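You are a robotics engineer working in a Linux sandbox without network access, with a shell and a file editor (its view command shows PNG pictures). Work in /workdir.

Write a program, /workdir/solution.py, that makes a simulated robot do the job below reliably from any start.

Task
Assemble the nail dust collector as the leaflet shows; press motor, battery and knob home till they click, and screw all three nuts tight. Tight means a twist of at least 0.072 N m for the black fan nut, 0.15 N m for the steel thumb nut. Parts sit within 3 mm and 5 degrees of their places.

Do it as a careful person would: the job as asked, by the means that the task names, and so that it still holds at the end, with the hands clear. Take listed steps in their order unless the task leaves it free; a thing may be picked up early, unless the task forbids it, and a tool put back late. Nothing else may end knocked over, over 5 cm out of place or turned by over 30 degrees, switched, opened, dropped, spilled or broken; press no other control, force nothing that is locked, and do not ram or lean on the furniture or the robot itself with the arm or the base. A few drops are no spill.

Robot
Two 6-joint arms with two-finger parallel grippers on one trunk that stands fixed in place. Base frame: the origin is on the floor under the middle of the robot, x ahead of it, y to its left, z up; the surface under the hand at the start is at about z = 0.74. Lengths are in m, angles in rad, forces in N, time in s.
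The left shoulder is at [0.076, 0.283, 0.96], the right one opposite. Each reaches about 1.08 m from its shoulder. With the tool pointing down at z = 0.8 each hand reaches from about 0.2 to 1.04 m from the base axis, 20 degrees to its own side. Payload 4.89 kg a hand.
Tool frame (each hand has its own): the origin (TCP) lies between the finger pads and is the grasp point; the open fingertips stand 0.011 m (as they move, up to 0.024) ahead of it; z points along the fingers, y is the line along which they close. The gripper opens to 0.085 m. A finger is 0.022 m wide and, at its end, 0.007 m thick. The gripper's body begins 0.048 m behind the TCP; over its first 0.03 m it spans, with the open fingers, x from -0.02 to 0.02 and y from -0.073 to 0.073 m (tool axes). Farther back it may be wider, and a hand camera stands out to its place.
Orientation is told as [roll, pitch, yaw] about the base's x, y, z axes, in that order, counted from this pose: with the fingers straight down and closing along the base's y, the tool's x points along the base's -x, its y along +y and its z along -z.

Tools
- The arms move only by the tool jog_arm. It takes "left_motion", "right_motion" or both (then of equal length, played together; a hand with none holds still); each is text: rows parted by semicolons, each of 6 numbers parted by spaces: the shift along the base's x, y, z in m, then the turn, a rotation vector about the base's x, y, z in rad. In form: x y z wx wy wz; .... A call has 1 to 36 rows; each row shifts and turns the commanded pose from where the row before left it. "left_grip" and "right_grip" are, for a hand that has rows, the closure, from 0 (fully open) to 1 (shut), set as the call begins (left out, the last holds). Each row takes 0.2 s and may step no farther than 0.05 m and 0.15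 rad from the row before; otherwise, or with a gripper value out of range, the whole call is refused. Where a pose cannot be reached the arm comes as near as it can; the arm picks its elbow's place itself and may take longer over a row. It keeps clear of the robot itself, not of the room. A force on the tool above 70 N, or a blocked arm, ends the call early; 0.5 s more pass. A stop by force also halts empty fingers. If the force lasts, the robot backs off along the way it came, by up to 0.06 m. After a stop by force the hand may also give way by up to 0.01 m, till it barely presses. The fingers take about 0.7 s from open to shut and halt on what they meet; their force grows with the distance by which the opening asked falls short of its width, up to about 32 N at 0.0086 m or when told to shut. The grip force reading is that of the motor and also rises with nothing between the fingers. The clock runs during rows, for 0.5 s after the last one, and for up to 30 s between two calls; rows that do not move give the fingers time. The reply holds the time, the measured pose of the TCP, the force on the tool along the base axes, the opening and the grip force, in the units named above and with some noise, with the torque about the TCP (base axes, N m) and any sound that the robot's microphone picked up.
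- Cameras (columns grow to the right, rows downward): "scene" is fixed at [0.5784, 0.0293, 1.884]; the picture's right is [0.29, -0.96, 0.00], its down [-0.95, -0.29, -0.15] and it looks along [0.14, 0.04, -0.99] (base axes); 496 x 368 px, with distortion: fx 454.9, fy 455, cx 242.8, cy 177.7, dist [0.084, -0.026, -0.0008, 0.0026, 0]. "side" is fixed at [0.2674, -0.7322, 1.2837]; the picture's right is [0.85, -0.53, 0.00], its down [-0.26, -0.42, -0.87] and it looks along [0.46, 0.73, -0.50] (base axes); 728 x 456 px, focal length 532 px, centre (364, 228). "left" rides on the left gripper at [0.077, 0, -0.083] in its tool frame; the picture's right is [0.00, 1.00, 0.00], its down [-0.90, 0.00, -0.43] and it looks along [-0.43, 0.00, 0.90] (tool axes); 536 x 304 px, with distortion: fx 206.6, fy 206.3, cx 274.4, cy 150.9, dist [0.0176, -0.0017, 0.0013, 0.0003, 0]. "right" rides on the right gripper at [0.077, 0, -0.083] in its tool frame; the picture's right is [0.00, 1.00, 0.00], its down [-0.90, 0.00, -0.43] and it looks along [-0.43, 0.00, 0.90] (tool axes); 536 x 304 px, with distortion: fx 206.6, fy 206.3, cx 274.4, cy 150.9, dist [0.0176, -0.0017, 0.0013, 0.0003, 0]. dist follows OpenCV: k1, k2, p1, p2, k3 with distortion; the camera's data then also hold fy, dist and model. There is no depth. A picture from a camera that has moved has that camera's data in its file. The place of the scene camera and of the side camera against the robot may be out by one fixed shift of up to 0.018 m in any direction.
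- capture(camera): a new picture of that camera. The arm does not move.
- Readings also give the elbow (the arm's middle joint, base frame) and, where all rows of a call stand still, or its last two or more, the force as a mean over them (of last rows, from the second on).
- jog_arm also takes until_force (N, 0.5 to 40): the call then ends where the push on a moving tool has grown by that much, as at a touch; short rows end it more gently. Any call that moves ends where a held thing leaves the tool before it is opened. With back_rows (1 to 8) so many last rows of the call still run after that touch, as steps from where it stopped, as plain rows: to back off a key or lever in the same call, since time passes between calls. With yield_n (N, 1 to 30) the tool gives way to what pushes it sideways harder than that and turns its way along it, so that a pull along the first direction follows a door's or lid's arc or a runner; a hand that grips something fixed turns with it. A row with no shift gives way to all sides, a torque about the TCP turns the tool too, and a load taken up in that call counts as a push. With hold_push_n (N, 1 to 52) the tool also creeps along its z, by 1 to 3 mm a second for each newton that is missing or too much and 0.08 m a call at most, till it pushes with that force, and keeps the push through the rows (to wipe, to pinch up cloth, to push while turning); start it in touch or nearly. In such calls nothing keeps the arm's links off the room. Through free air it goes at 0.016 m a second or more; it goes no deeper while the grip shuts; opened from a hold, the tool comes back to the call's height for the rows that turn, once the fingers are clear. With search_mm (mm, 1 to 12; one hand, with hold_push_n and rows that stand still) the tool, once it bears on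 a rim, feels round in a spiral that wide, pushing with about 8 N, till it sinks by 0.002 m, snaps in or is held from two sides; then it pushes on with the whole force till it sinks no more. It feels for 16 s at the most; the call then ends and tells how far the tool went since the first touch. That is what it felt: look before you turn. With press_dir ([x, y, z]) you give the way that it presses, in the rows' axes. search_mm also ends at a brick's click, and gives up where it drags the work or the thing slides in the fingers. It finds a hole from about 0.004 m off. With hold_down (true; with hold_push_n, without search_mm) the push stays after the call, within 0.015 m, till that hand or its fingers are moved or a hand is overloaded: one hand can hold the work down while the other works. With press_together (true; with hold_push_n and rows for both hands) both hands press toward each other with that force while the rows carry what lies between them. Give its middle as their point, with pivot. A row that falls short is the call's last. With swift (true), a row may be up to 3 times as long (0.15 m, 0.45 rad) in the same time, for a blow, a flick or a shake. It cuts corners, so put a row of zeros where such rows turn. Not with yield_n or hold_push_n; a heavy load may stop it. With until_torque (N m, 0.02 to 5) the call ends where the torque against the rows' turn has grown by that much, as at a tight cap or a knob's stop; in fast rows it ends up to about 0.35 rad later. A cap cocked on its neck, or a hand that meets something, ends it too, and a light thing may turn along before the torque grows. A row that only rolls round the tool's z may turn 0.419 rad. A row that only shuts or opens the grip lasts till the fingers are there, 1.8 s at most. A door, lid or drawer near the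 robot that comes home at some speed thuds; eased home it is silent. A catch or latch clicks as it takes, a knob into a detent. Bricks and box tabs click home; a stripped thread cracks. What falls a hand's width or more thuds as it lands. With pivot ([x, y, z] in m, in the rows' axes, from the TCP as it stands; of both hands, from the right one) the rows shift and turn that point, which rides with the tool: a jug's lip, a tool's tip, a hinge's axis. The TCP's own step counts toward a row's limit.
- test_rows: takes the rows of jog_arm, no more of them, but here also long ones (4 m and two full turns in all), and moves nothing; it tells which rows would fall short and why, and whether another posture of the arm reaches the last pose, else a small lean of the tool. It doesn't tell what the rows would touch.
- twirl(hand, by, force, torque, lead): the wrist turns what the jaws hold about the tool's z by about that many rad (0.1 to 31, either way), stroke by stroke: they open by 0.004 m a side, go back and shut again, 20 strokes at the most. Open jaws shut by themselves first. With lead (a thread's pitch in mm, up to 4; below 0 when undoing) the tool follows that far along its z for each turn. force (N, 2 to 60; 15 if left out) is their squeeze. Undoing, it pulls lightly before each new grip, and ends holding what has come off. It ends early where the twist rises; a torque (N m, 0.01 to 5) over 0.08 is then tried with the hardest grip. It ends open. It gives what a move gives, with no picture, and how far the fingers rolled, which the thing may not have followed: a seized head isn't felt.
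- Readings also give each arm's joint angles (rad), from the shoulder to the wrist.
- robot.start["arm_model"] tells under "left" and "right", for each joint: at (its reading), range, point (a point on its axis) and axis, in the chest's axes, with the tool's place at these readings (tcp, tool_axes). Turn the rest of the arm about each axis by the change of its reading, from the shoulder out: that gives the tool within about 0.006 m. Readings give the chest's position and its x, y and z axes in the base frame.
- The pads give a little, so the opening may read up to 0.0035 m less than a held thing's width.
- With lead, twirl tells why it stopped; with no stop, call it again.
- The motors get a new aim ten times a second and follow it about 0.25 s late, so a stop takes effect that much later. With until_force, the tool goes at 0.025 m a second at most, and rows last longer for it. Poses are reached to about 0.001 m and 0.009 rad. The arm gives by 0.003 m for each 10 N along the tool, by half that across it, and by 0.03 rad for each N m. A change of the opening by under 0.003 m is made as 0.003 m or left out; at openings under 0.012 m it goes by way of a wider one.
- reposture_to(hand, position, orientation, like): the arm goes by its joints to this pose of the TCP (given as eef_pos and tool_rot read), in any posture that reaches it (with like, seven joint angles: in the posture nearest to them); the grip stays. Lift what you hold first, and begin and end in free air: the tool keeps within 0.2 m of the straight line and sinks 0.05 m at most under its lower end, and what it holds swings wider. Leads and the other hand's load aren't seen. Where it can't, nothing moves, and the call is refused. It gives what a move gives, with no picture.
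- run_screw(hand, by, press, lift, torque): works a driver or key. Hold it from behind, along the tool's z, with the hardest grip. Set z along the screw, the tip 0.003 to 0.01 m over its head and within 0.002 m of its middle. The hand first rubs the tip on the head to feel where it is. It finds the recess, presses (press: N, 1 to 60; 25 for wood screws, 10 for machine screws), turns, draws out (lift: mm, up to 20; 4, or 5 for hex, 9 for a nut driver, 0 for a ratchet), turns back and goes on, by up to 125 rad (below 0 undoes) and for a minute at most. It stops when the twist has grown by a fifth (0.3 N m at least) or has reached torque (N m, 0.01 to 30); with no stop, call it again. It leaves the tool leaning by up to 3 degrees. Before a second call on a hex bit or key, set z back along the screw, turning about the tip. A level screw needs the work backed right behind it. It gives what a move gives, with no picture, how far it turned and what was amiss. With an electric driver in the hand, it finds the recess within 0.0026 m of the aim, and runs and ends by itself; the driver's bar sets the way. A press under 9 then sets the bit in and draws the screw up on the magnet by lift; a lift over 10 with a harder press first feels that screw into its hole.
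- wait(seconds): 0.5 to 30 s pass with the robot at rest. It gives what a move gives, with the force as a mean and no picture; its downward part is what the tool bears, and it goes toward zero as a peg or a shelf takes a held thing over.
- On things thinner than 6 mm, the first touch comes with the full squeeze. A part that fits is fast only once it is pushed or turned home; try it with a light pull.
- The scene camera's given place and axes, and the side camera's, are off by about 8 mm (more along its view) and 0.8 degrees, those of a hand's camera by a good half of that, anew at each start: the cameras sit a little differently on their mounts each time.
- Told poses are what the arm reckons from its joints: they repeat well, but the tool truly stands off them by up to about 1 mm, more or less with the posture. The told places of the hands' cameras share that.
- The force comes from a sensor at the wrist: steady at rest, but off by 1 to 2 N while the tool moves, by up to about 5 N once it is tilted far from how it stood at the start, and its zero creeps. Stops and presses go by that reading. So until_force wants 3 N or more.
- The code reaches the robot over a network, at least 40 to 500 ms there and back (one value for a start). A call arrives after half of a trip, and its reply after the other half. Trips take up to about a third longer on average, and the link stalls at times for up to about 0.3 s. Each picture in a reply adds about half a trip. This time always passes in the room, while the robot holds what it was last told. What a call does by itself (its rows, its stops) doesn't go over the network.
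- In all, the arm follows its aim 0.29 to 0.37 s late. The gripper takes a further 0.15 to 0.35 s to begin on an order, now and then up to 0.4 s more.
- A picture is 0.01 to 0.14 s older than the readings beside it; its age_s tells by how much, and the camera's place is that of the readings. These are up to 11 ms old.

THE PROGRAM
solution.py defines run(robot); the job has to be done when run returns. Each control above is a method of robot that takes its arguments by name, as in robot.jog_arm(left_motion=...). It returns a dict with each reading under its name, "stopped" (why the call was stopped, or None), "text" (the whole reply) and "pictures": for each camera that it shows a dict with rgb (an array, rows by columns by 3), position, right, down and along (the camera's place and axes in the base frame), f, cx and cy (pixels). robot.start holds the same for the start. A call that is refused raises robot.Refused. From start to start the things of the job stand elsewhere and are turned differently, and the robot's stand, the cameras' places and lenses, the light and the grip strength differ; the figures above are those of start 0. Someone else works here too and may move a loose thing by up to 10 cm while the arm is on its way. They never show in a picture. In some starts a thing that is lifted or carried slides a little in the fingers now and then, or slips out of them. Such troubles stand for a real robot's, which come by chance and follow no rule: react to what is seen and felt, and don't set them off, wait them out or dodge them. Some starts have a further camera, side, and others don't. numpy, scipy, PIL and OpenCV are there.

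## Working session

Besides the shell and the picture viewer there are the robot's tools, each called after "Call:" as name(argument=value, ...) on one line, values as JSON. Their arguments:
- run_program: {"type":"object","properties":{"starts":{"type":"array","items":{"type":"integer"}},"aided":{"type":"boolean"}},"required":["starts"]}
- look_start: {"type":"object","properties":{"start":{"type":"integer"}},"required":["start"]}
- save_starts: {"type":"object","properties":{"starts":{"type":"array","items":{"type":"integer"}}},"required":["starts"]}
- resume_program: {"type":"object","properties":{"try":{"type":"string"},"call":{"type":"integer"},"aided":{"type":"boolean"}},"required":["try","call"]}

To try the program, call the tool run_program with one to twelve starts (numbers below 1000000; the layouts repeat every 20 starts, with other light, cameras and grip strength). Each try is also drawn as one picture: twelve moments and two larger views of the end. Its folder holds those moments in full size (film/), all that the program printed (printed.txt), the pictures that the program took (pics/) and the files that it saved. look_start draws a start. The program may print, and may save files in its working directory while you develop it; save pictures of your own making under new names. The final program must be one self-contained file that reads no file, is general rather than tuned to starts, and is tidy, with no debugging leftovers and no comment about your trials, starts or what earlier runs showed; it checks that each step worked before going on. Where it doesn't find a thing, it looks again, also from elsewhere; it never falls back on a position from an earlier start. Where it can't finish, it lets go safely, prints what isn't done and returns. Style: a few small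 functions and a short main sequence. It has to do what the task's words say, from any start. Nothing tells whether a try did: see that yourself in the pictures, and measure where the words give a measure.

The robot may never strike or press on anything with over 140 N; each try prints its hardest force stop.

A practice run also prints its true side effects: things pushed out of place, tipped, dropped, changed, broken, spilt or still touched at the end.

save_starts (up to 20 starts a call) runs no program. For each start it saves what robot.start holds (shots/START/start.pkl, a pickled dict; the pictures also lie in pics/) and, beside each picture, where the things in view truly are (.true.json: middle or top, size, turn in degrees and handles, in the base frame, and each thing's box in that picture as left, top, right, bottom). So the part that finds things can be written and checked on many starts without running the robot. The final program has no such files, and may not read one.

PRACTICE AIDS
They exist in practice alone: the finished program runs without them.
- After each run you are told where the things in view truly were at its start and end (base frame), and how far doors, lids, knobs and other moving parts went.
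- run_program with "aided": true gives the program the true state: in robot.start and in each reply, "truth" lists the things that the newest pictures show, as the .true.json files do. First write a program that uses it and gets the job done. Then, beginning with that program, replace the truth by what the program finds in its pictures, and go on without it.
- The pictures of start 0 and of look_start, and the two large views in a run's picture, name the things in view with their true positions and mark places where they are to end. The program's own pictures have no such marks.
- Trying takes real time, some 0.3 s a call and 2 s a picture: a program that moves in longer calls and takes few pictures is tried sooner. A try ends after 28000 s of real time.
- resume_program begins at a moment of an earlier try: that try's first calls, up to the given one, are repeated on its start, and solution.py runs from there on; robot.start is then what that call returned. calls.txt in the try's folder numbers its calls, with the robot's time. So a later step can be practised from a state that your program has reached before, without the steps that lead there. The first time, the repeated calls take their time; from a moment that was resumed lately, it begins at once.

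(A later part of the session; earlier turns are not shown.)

```bash
cd /workdir; ls; wc -l src/*.py; cat mk; cat src/10_geometry.py src/20_vision.py
```

```text
__pycache__
dev
lg
mk
pics
py
runs
shots
solution.py
src
start0
stp
v
  145 src/10_geometry.py
  177 src/20_vision.py
  151 src/22_find.py
   92 src/25_models.py
  186 src/30_hand.py
  264 src/40_bench.py
  397 src/50_job.py
 1412 total
#!/bin/bash
cd /workdir; cat src/[0-9]*.py "$@" > solution.py; python3 -m py_compile solution.py
import math
from dataclasses import dataclass, replace
from functools import cache, cached_property
from itertools import product

import cv2
import numpy as np
from scipy.spatial import ConvexHull
from scipy.spatial.transform import Rotation

MM = 0.001
X, Y, Z = np.eye(3)


# ---------------------------------------------------------------- geometry

def turn(vector):
    return Rotation.from_rotvec(vector).as_matrix()


def turn_of(matrix):
    return Rotation.from_matrix(matrix).as_rotvec()


def unit(v):
    return v / (np.linalg.norm(v, axis=-1, keepdims=True) + 1e-12)


def wrap(angle, period=2 * math.pi):
    return (angle + period / 2) % period - period / 2


@dataclass
class Pose:
    p: np.ndarray
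    R: np.ndarray

    def __call__(self, points):
        return np.asarray(points) @ self.R.T + self.p

    def __matmul__(self, other):
        return Pose(self(other.p), self.R @ other.R)

    def inverse(self):
        return Pose(-self.p @ self.R, self.R.T)

    def moved(self, shift):
        return Pose(self.p + shift, self.R)

    def turned(self, vector):
        return Pose(self.p, turn(vector) @ self.R)

    @property
    def yaw(self):
        return math.atan2(self.R[1, 0] - self.R[0, 1], self.R[0, 0] + self.R[1, 1])

    @property
    def tilt(self):
        return math.acos(np.clip(self.R[2, 2], -1, 1))


def upright(x, y, z, yaw=0.0):
    return Pose(np.array([x, y, z], float), turn(Z * yaw))


def disc(radius, x=0, y=0, sides=28):
    a = np.arange(sides) * 2 * math.pi / sides
    return np.c_[x + radius * np.cos(a), y + radius * np.sin(a)]


def plate(length, width, x=0, y=0, corner=0, steps=5):
    """A rectangle's outline, its corners cut (steps=1) or rounded."""
    a = np.linspace(0, math.pi / 2, steps + 1 if corner else 1)
    q = np.c_[length / 2 + corner * (np.cos(a) - 1), width / 2 + corner * (np.sin(a) - 1)]
    return np.vstack([q, q[::-1] * [-1, 1], -q, q[::-1] * [1, -1]]) + [x, y]


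def at(outline, z):
    return np.c_[outline, np.full(len(outline), z)] * MM


def prism(outline, low, high):
    return np.vstack([at(outline, low), at(outline, high)])


def beyond(planes, points):
    return (points @ planes[:, :-1].T + planes[:, -1]).max(1)


class Shape:
    """A thing's edges, from convex solids and flat marks; screens only hide edges."""

    def __init__(self, solids=(), marks=(), screens=(), spacing=1.5):
        self.solids, self.marks, self.screens = list(solids), list(marks), list(screens)
        edges, self.hulls = [], []
        for k, points in enumerate([*solids, *screens]):
            hull = ConvexHull(points)
            self.hulls.append(np.unique(hull.equations.round(7), axis=0))
            normals = hull.equations[:, :3]
            for i, j in np.argwhere(hull.neighbors > np.arange(len(normals))[:, None]):
                a, b = points[np.delete(hull.simplices[i], j)]
                n, m = normals[i], normals[hull.neighbors[i, j]]
                if k < len(solids) and n @ m < 0.9999:
                    edges.append((a, b, n, m))
        for mark in marks:
            n = unit(np.cross(mark[1] - mark[0], mark[2] - mark[1]))
            edges += [(a, b, n, n) for a, b in zip(mark, np.roll(mark, -1, 0))]
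        rows = []
        for a, b, n, m in edges:
            length = np.linalg.norm(b - a)
            count = max(1, round(length / (spacing * MM)))
            rows += [np.r_[a + (b - a) * (i + 0.5) / count, (b - a) / length, n, m, length / count]
                     for i in range(count)]
        self.points, self.tangents, self.n, self.m, self.lengths = np.hsplit(np.array(rows), [3, 6, 9, 12])
        crease = (self.n * self.m).sum(1)
        self.sharp = (crease < 0.8) | (crease > 0.9999)
        self.corners = np.vstack([*solids, *screens, *marks])
        self.bounds = np.unique(ConvexHull(self.corners).equations.round(7), axis=0)
        self.middle = (self.corners.min(0) + self.corners.max(0)) / 2
        self.radius = np.linalg.norm((self.corners - self.middle)[:, :2], axis=1).max()

    def distance(self, points):
        """How far the points are outside the shape's convex wrapping."""
        return beyond(self.bounds, points)

    def clearance(self, points):
        """The least distance of the points from the solids themselves, 0.01 at most."""
        near = points[self.distance(points) < 0.01]
        return min(beyond(planes, near).min(initial=0.01) for planes in self.hulls)

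    def hides(self, points, eye, depth=0.4 * MM):
        rays, hidden = unit(eye - points), np.zeros(len(points), bool)
        for planes in self.hulls:
            slope = rays @ planes[:, :3].T
            t = -(points @ planes[:, :3].T + planes[:, 3]) / np.where(abs(slope) < 1e-9, 1e-9, slope)
            enter = np.where(slope <= -1e-9, t, 0).max(1).clip(0)
            hidden |= np.where(slope > -1e-9, t, 9).min(1) - enter > depth
        return hidden

    def visible(self, eye, most=9999):
        rays = unit(eye - self.points)
        front, other = (self.n * rays).sum(1) > 0.03, (self.m * rays).sum(1) > 0.03
        index = np.flatnonzero((front ^ other) | (front & self.sharp))
        index = index[::len(index) // most + 1]
        return index[~self.hides(self.points[index] + rays[index] * 0.2 * MM, eye)]


# ---------------------------------------------------------------- pictures and fitting

class View:
    """One picture, with the pose of its camera corrected by the hand's mount."""

    def __init__(self, picture, eye):
        self.rgb = np.asarray(picture["rgb"], np.uint8)
        self.image = cv2.GaussianBlur(np.sqrt(self.rgb.astype(np.float32) + 6) * 16, (0, 0), 0.6)
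        axes = np.c_[picture["right"], picture["down"], picture["along"]]
        self.told = Pose(np.array(picture["position"], float), Rotation.from_matrix(axes).as_matrix())
        self.f = np.array([picture["f"], picture.get("fy", picture["f"])])
        self.centre = np.array([picture["cx"], picture["cy"]])
        self.dist = np.array(picture.get("dist", np.zeros(5)), float)
        self.eye, self.tool = eye, None
        self.free = np.ones(self.rgb.shape[:2], np.uint8)

    @property
    def pose(self):
        return self.told @ self.eye.mount

    def pixels(self, local):
        x, y = (local[:, :2] / local[:, 2:].clip(0.01)).clip(-2.2, 2.2).T
        k1, k2, p1, p2, k3 = self.dist
        r = x * x + y * y
        s = 1 + r * (k1 + r * (k2 + r * k3))
        return np.c_[x * s + 2 * p1 * x * y + p2 * (r + 2 * x * x),
                     y * s + 2 * p2 * x * y + p1 * (r + 2 * y * y)] * self.f + self.centre

    def project(self, points):
        return self.pixels(self.pose.inverse()(points))

    def sample(self, image, px, border=cv2.BORDER_REPLICATE):
        return cv2.remap(image, px.astype(np.float32), None, cv2.INTER_LINEAR, borderMode=border)

    def sees(self, px):
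        return self.sample(self.free, px[None], cv2.BORDER_CONSTANT)[0] > 0

    def silhouette(self, points):
        mask = np.zeros_like(self.free)
        return cv2.fillConvexPoly(mask, cv2.convexHull(self.project(points).round().astype(np.int32)), 1)

    def blank(self, *solids):
        """Leaves what these solids hide out of all further use."""
        for points in solids:
            self.free[self.silhouette(points) > 0] = 0
        self.free = cv2.erode(self.free, np.ones((5, 5), np.uint8), borderValue=0)

    def cast(self):
        """The tint of the brightest things in the picture."""
        seen = self.rgb[self.free > 0] + 6.0
        return np.median(tint(seen[seen.sum(1) >= np.percentile(seen.sum(1), 96)]), axis=0)

    @cached_property
    def colours(self):
        """For each material, how much each pixel looks like it, from 0 to 1."""
        rgb = cv2.GaussianBlur(self.rgb.astype(np.float32), (0, 0), 0.7) + 6
        seen = rgb[self.free > 0]
        greys = seen[(abs(tint(seen) - self.eye.white - [0.03, 0]) < 0.2).all(1)]
        if not len(greys):
            greys = seen
        logs = np.log(rgb / np.median(greys[tint(greys)[:, 1] >= np.median(tint(greys)[:, 1])], axis=0))
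        red, blue, light = logs[..., 0] - logs[..., 1], logs[..., 2] - logs[..., 1], logs.mean(2)
        around = cv2.medianBlur(self.rgb, 41).astype(np.float32) + 6
        power, upright_edge, slanted_edge = (cv2.GaussianBlur(part, (0, 0), 2.0) for part in self.gradients)
        rounded = power - np.hypot(upright_edge, slanted_edge)
        grey, coppery = ramp(np.hypot(red, blue / 2), 0.2, 0.1), ramp(red + 0.22 * blue, 0.13, 0.22)
        black = ramp(np.log(rgb.max(2) / around.max(2).clip(np.median(seen) / 1.5)), -0.5, -1.0)
        yellow = ramp(blue, -1.0, -1.4) * (1 - coppery) * ramp(light, -1.2, -0.8)
        return dict(white=grey * ramp(light, 0.05, 0.25), steel=grey * rounded / (rounded + 150), black=black,
                    battery=np.maximum(ramp(np.log(rgb.max(2) / np.median(seen)), -0.7, -1.1), yellow),
                    blue=ramp(blue, 0.15, 0.35) * ramp(red, -0.1, -0.4),
                    green=ramp(red, -0.55, -0.85) * ramp(blue, 0.1, 0),
                    pink=ramp(red, 0.12, 0.22) * ramp(blue, -0.2, -0.1), copper=coppery * ramp(blue, -0.06, -0.16),
                    wood=ramp(blue, -0.2, -0.4) * ramp(red, 0, 0.1) * (1 - coppery))

    @cached_property
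    def gradients(self):
        gx, gy = (cv2.Sobel(self.image, -1, *axis) / 6 for axis in ((1, 0), (0, 1)))
        return (gy * gy + gx * gx).sum(2), (gy * gy - gx * gx).sum(2), -2 * (gx * gy).sum(2)

    @cached_property
    def edges(self):
        """For eight directions, how near each pixel is to an edge that runs that way."""
        _, upright_edge, slanted_edge = self.gradients
        maps = []
        for angle in np.arange(8) * math.pi / 4:
            power = (upright_edge * math.cos(angle) + slanted_edge * math.sin(angle)).clip(0)
            maps.append(cv2.GaussianBlur(power / (power + 60), (0, 0), 1.2) * self.free)
        return np.pad(maps, ((0, 0), (1, 1), (1, 1)))


def tint(rgb):
    return np.log(rgb[:, ::2] / rgb[:, 1:2])


def ramp(value, zero, one):
    return ((value - zero) / (one - zero)).clip(0, 1)


def edge_profiles(view, shape, pose, offsets):
    """The colour steps across each visible edge of the shape, and how those edges move."""
    camera = view.pose
    index = shape.visible(pose.inverse()(camera.p))
    relative = camera.inverse() @ pose
    local = relative(shape.points[index])
    px = view.pixels(local)
    along = view.pixels(local + shape.tangents[index] @ relative.R.T * shape.lengths[index]) - px
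    keep = view.sees(px) & (local[:, 2] > 0.03) if len(px) else np.zeros(0, bool)
    if not keep.any():
        return None
    local, px, along = local[keep], px[keep], along[keep]
    normal = unit(along[:, ::-1] * [1, -1])
    line = px[:, None] + normal[:, None] * offsets[:, None]
    step = sum(view.sample(view.image, line + (along * s + normal * 0.7)[:, None])
               - view.sample(view.image, line + (along * s - normal * 0.7)[:, None]) for s in (-0.3, 0.3))
    pull = np.c_[normal, -(normal * local[:, :2]).sum(1) / local[:, 2]] * view.f[0] / local[:, 2:]
    return np.linalg.norm(step, axis=2) / 3.5, np.linalg.norm(along, axis=1), local, pull


def edge_offsets(view, shape, pose, reach):
    offsets = np.arange(-reach, reach + 0.01, 0.5)
    found = edge_profiles(view, shape, pose, offsets)
    if found is None:
        return None
    steps, lengths, local, pull = found
    peaks = (steps[:, 1:-1] >= steps[:, :-2]) & (steps[:, 1:-1] > steps[:, 2:])
    merit = peaks * np.sqrt(steps[:, 1:-1]) * np.exp(-(offsets[1:-1] / reach) ** 2)
    rows, best = np.arange(len(steps)), merit.argmax(1) + 1
    a, b, c = steps[rows, best - 1], steps[rows, best], steps[rows, best + 1]
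    offset = offsets[best] + (0.25 * (a - c) / np.minimum(a - 2 * b + c, -1e-6)).clip(-0.3, 0.3)
    return offset, peaks.any(1) * b * b / (b * b + 30), lengths, local, pull


def edge_match(views, shape, pose):
    """The share of the shape's visible edges that the pictures bear out."""
    good = total = 0.0
    for view in views:
        found = edge_offsets(view, shape, pose, 2)
        if found:
            offset, strength, lengths = found[:3]
            good += (lengths * strength * np.exp(-(offset / 0.8) ** 2)).sum()
            total += lengths.sum()
    return good / (total + 10)


def fit(views, shape, pose, slack, reaches=(6, 4, 3, 2, 2, 2), eye=None):
    """Moves the pose, within about its slack, onto the pictured edges; with an eye, its mount too."""
    start = pose
    stiffness = 1 / np.r_[slack, [6 * MM] * 3, [0.012] * 3] ** 2
    for reach in reaches:
        A, b = [], []
        for view in views:
            found = edge_offsets(view, shape, pose, reach)
            if found:
                offset, strength, lengths, local, pull = found
                camera = view.pose
                world = pull @ camera.R.T
                A.append(np.c_[world, np.cross(camera(local) - pose.p, world),
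                               -pull * (view.eye is eye), -np.cross(local, pull) * (view.eye is eye)])
                b.append(np.c_[offset, strength * lengths])
        if not A:
            break
        count = 12 if eye else 6
        A, (offset, weight), prior = np.vstack(A)[:, :count], np.vstack(b).T, stiffness[:count]
        drift = np.r_[pose.p - start.p, turn_of(pose.R @ start.R.T)]
        if eye:
            drift = np.r_[drift, eye.mount.p, turn_of(eye.mount.R)]
        x = np.zeros(count)
        for _ in range(5):
            w = weight / (1 + ((offset - A @ x) / (0.22 * reach)) ** 2) ** 2
            x = np.linalg.solve(A.T @ (A * w[:, None]) + np.diag(prior), A.T @ (w * offset) - prior * drift)
        pose = pose.moved(x[:3]).turned(x[3:6])
        if eye:
            eye.mount = eye.mount @ Pose(x[6:9], turn(x[9:]))
    return pose
```

```bash
cd /workdir; cat src/22_find.py src/25_models.py
```

```text
# ---------------------------------------------------------------- finding things

TABLE = 0.74
FLOORS = (TABLE + 8 * MM, TABLE)
LIKELY, SURE = 0.33, 0.62
FREELY = [5 * MM, 5 * MM, 4 * MM, 0.2, 0.2, 0.2]
RESTING = [5 * MM, 5 * MM, 0.2 * MM, 0.001, 0.001, 0.2]
ON_TABLE = [0.01, 0.01, 0.02 * MM, 0.0001, 0.0001, 0.1]


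@dataclass(eq=False)
class Kind:
    name: str
    shape: Shape
    colour: str
    period: float = 0.0         # the least turn that leaves it unchanged; 0 if it is round
    leans: tuple = (0,)         # the tilts at which it is sought
    handle: int = 0             # which of its solids the fingers take
    two_faced: bool = False     # it looks much the same upside down
    shelves: tuple = ()         # heights at which another thing may come to lie on it

    def attitudes(self, lean):
        """The ways in which it may lie at that lean."""
        step = min(0.5, 6 * MM / self.shape.radius)
        return [turn(Z * yaw) @ turn(Y * lean) @ turn(Z * side)
                for side in np.arange(0, self.period * bool(lean) or 0.1, math.pi / 4)
                for yaw in np.arange(0, 2 * math.pi if lean else self.period or 0.1, step)]


@dataclass(eq=False)
class Thing:
    kind: Kind
    pose: Pose
    score: float = 0.0
    views: tuple = ()

    @property
    def middle(self):
        return self.pose(self.kind.shape.middle)

    @property
    def corners(self):
        return self.pose(self.kind.shape.corners)

    def distance(self, points):
        return self.kind.shape.distance(self.pose.inverse()(points))

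    def clearance(self, points):
        return self.kind.shape.clearance(self.pose.inverse()(points))

    def hides(self, point, eye):
        return self.kind.shape.hides(*(self.pose.inverse()(p) for p in ([point], eye)))[0]

    def flipped(self):
        return replace(self, pose=self.pose @ Pose(2 * self.kind.shape.middle, turn(X * math.pi)))


def best_views(views, point, count=3):
    def merit(view):
        ray = point - view.pose.p
        return view.sees(view.project(point + at(disc(15, sides=6), 0))).mean() * -ray[2] / (ray @ ray)
    return [view for view in sorted(views, key=merit, reverse=True)[:count] if merit(view) > 0]


def patches(views, kind, area, height):
    """Places in the area where the kind's colour makes a patch of about its size, with their strength, strongest first."""
    size = min(kind.shape.radius, 0.1)
    cell = max(2.5 * MM, size / 10)
    grid = np.mgrid[area[0][0]:area[1][0]:cell, area[0][1]:area[1][1]:cell, height:height + 1].T[0]
    total, weight = np.zeros((2, *grid.shape[:2]))
    for view in views:
        px, ray = view.project(grid.reshape(-1, 3)).reshape(len(grid), -1, 2), grid - view.pose.p
        trust = view.sample(view.free, px, cv2.BORDER_CONSTANT) * (ray[..., 2] / (ray * ray).sum(2)) ** 4
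        total += trust * view.sample(view.colours[kind.colour], px)
        weight += trust
    inner, outer = (cv2.GaussianBlur(total / (weight + 1e-3), (0, 0), k * size / cell) for k in (0.5, 1.2))
    response, window = inner - 0.8 * outer, np.ones((2 * round(size / cell) + 1,) * 2, np.uint8)
    peaks = (response == cv2.dilate(response, window)) & (response > 0.03)
    return sorted(zip(grid[peaks], response[peaks]), key=lambda pair: -pair[1])


def slide_scores(views, shape, pose, shifts):
    """How well the pictures bear out the shape's edges, for each shift of its pose."""
    total, seen = np.zeros(len(shifts)), np.full(len(shifts), 25.0)
    for view in views:
        camera = view.pose
        index, relative = shape.visible(pose.inverse()(camera.p), 70), camera.inverse() @ pose
        local = relative(shape.points[index])
        px = view.pixels(local)
        along = view.pixels(local + shape.tangents[index] @ relative.R.T * MM) - px
        way = np.round(np.arctan2(along[:, 1], along[:, 0]) * 8 / math.pi).astype(int) % 8
        x, y, z = local.T.astype(np.float32)[:, None] + (shifts @ camera.R).T.astype(np.float32)[..., None]
        warp = (px + 1.5 - local[:, :2] / local[:, 2:] * view.f).astype(np.float32)
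        u, v = ((w / z.clip(0.01) * view.f[i] + warp[:, i]).clip(0, view.free.shape[1 - i] + 1).astype(int)
                for i, w in enumerate((x, y)))
        total += view.edges[way, v, u].sum(1)
        seen += np.pad(view.free, 1)[v, u].sum(1)
    return total / seen


def guesses(views, shape, attitudes, point, span, floors):
    """Poses near the point that rest on one of the floors, the best borne out first."""
    steps = np.arange(-span, span, 1.6 * np.linalg.norm(point - views[0].pose.p) / views[0].f[0])
    shifts = np.stack(np.meshgrid(steps, steps, floors), -1).reshape(-1, 3) - floors[0] * Z
    scored = []
    for R in attitudes:
        pose = Pose(np.r_[(point - R @ shape.middle)[:2], floors[0] - (shape.corners @ R[2]).min(initial=0)], R)
        scores = slide_scores(views, shape, pose, shifts)
        scored.append((scores.max(), pose.moved(shifts[scores.argmax()])))
    return [pose for _, pose in sorted(scored, key=lambda pair: -pair[0])]


def judged(views, kind, pose, floors=FLOORS):
    """The thing as fitted from this pose on, with its score; level if it may be, on the first floor if in doubt."""
    shape = kind.shape
    pose = fit(views, shape, pose, FREELY, (9, 7, 5, 4, 3, 2, 2) if shape.radius > 0.06 else (4, 3, 2, 2, 2))
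    match = edge_match(views, shape, pose)
    if pose.tilt < 0.4:
        floor = min(floors, key=lambda z: abs(z - pose.p[2]) + 3 * MM * (z != floors[0]))
        level = upright(*pose(shape.middle)[:2], floor, pose.yaw)
        refitted = fit(views, shape, level, RESTING, (3, 2, 2))
        if 1.12 * edge_match(views, shape, refitted) > match:
            pose, match = upright(*refitted.p[:2], floor, refitted.yaw), 1.12 * edge_match(views, shape, refitted)
        elif pose.tilt * shape.radius < 2.2 * MM and abs(pose.p[2] - floor) < 5 * MM:
            pose = level
    masks = [view.silhouette(pose(shape.corners)) & view.free for view in views]
    share = sum((view.colours[kind.colour] * mask).sum() for view, mask in zip(views, masks)) / (np.sum(masks) + 1)
    return Thing(kind, pose, match * min(1, share / 0.2), views)


def best_of(things):
    return max(things, key=lambda thing: thing.score, default=None)


def recognise(views, kind, area, others=(), floors=FLOORS, least=LIKELY):
    """The best match for the kind in the area, apart from the other things, or None."""
    shape, merits = kind.shape, {}
    places = [(point, strength) for point, strength in patches(views, kind, area, np.mean(floors) + shape.middle[2])
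              if all(other.distance(point[None]) > 4 * MM for other in others)]
    for point, strength in places[:6]:
        near = best_views(views, point)
        for lean in kind.leans if near else ():
            for pose in guesses(near, shape, kind.attitudes(lean), point, 6 * MM + 0.65 * shape.radius, floors)[:3]:
                thing = judged(near, kind, pose, floors)
                if thing.score > least:
                    merits[thing] = thing.score * strength ** 0.5
            if merits and best_of(merits).score > SURE + 0.12 * (lean != kind.leans[-1]):
                return best_of(merits)
    return max(merits, key=merits.get, default=None)


# ---------------------------------------------------------------- the kit (mm, z up from each foot)

WELL, BAY, DIAL, STUD_Y, DECK = (-42, 0), (72.4, 23.6), (72.1, -54.9), 73, 70

DECK_MARKS = [at(plate(224, 164, corner=10), DECK), at(plate(40.2, 60.2, *BAY), DECK)] + [
    at(disc(1.2, DIAL[0] + 18 * math.cos(a), DIAL[1] + 18 * math.sin(a), 8), DECK)
    for a in np.radians([-30, 10, 50, 90, 130])]
WELL_MARKS = [at(plate(124.3, 124.3, *WELL), DECK)]
SOCKET_MARKS = [at(plate(47, 47, *WELL, 10.8, 1), 9), at(plate(38.3, 38.3, *WELL, 8.2, 1), 9)]
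WELL_WALLS = [prism(plate(10, 130, WELL[0] + s * 62), 2, 61) for s in (-1, 1)] + [
    prism(plate(130, 10, WELL[0], s * 62), 2, 61) for s in (-1, 1)]
STUDS = [prism(disc(2.5, WELL[0], s * STUD_Y, 12), DECK, 99) for s in (-1, 1)]
CASE = [prism(plate(*block), 0, DECK)
        for block in ((7.6, 164, -108.2), (91.6, 164, 66.2), (224, 19.6, 0, -72.2), (224, 19.6, 0, 72.2))]
HOUSING = Shape(STUDS, DECK_MARKS + WELL_MARKS + SOCKET_MARKS, WELL_WALLS + CASE, spacing=3)
BLADE = np.array([[25, 6.5, 11.8], [25, -6.5, 0], [51.7, -11, 0], [51.7, 11, 11.8]])
BLADES = [np.vstack([BLADE + [0, 0.6, -0.6], BLADE - [0, 0.6, -0.6]]) * MM @ turn(Z * k * math.pi / 4)
          for k in range(8)]
SLOPE = Pose(np.zeros(3), turn(X * math.pi / 3))
PANELS = [SLOPE(at(plate(100.5, 88, 100.5 * i - 151, 88 * j + 52), 0)) for i in range(4) for j in range(3)]
SHEET = SLOPE(at(plate(420, 303, 0, 151.5), 0))
ANY_LEAN = (0, 0.6, math.pi / 2)


def bore(radius, low, high):
    return [at(disc(radius, sides=14), high), at(disc(radius, sides=14), low)[::-1]]


SHAPES = dict(
    housing=HOUSING,
    leaflet=Shape([], [SHEET, *PANELS], [np.vstack([SHEET, at(plate(420, 193, 0, 96.5), 0)])], 10),
    board=Shape([prism(plate(260, 260, corner=6), 0, 8)], spacing=6),
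    grille=Shape([prism(plate(140, 164, corner=9), 0, 20), prism(plate(47, 14.5), 20, 33)],
                 [at(plate(126, 126), 20)] + [at(disc(2.8, 0, s * STUD_Y, 14), 20) for s in (-1, 1)], spacing=3),
    filter=Shape([prism(plate(124, 124), 0, 11.5), prism(plate(14, 40), 11.5, 23.5)],
                 [at(plate(49, 112, s * 31.5), 11.5) for s in (-1, 1)], spacing=3),
    impeller=Shape([prism(disc(26), 0, 11), prism(disc(12.6), 11, 25.5), *BLADES], bore(2.6, 0, 25.5), spacing=2.5),
    pad=Shape([np.vstack([prism(plate(55.5, 95.5, corner=11.7), 0.8, 18), at(plate(46.8, 86.5, corner=7.7), 28)])],
              spacing=2),
    battery=Shape([prism(plate(37.8, 59.8), 1.8, 42.5)], [at(plate(26.9, 45), 44.5)], spacing=2),
    motor=Shape([prism(plate(37.6, 37.6, corner=8, steps=1), 0, 16), prism(disc(2.5, sides=12), 18, 43)],
                [at(disc(11.7), 18)]),
    knob=Shape([prism(disc(12.7), 0, 15)]),
    fan_nut=Shape([prism(disc(9.7), 1.2, 13)], bore(3.1, 1.2, 13)),
    thumb_nut=Shape([np.vstack([at(disc(11.6), 0.3), at(disc(11.1), 13)])], bore(2.8, 0.3, 13)))

# The parts are sought in this order, the least mistakable first.
KINDS = {name: Kind(name, SHAPES[name], *looks, **more) for name, looks, more in [
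    ("housing", ("white", 2 * math.pi), dict(shelves=(3, 10, DECK + 1, DECK + 20))),
    ("leaflet", ("white", 2 * math.pi), {}),
    ("board", ("wood", math.pi / 2), {}),
    ("grille", ("copper", math.pi, (0, 0.5)), dict(handle=1, shelves=(20,))),
    ("filter", ("green", math.pi, (0, 0.6)), dict(handle=1, shelves=(11.5,))),
    ("impeller", ("blue", math.pi / 4, (0, 0.6)), dict(handle=1)),
    ("pad", ("pink", math.pi, (0, 0.2, 0.8, math.pi / 2)), dict(shelves=(28,))),
    ("battery", ("battery", math.pi, (0, 0.35, math.pi / 2)), dict(two_faced=True)),
    ("motor", ("steel", math.pi / 2, (0, 0.3, math.pi / 2, 2.12)), {}),
    ("knob", ("copper", 0, ANY_LEAN), dict(two_faced=True)),
    ("fan_nut", ("black", 0, ANY_LEAN), dict(two_faced=True)),
    ("thumb_nut", ("steel", 0, ANY_LEAN), dict(two_faced=True))]}


@dataclass(eq=False)
class Step:
    """One part of the leaflet's order. Lengths are in mm."""
    name: str
    seat: tuple         # its foot in the housing's frame
    width: float        # between the fingers
    tips: float         # the fingertips above its foot
    meets: float        # how far above the seat it may first touch
    rests: float = 0    # how far above the seat it stops once it has found its way in
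    across: float = 0   # the way the fingers close, from its own x (rad)
    click: bool = False
    twist: float = 0    # the least twist of a tight nut (N m)

    @property
    def kind(self):
        return KINDS[self.name]


STEPS = [Step("motor", (*WELL, 7), 38, 8, 6, 1.5, click=True),
         Step("impeller", (*WELL, 16.5), 25.6, 14, 28),
         Step("fan_nut", (*WELL, 42.5), 19.8, 3, 9, 4.5, twist=0.072),
         Step("filter", (*WELL, 61.3), 14, 13, 9),
         Step("grille", (*WELL, DECK), 14, 22, 30, across=math.pi / 2),
         Step("thumb_nut", (WELL[0], -STUD_Y, 90), 24, 2.5, 10, 4.5, twist=0.15),
         Step("thumb_nut", (WELL[0], STUD_Y, 90), 24, 2.5, 10, 4.5, twist=0.15),
         Step("battery", (*BAY, 40), 38, 33, 30, 10, click=True),
         Step("pad", (*BAY, DECK), 56, 10, 1),
         Step("knob", (*DIAL, DECK), 26, 5, 11, 2, click=True)]
```

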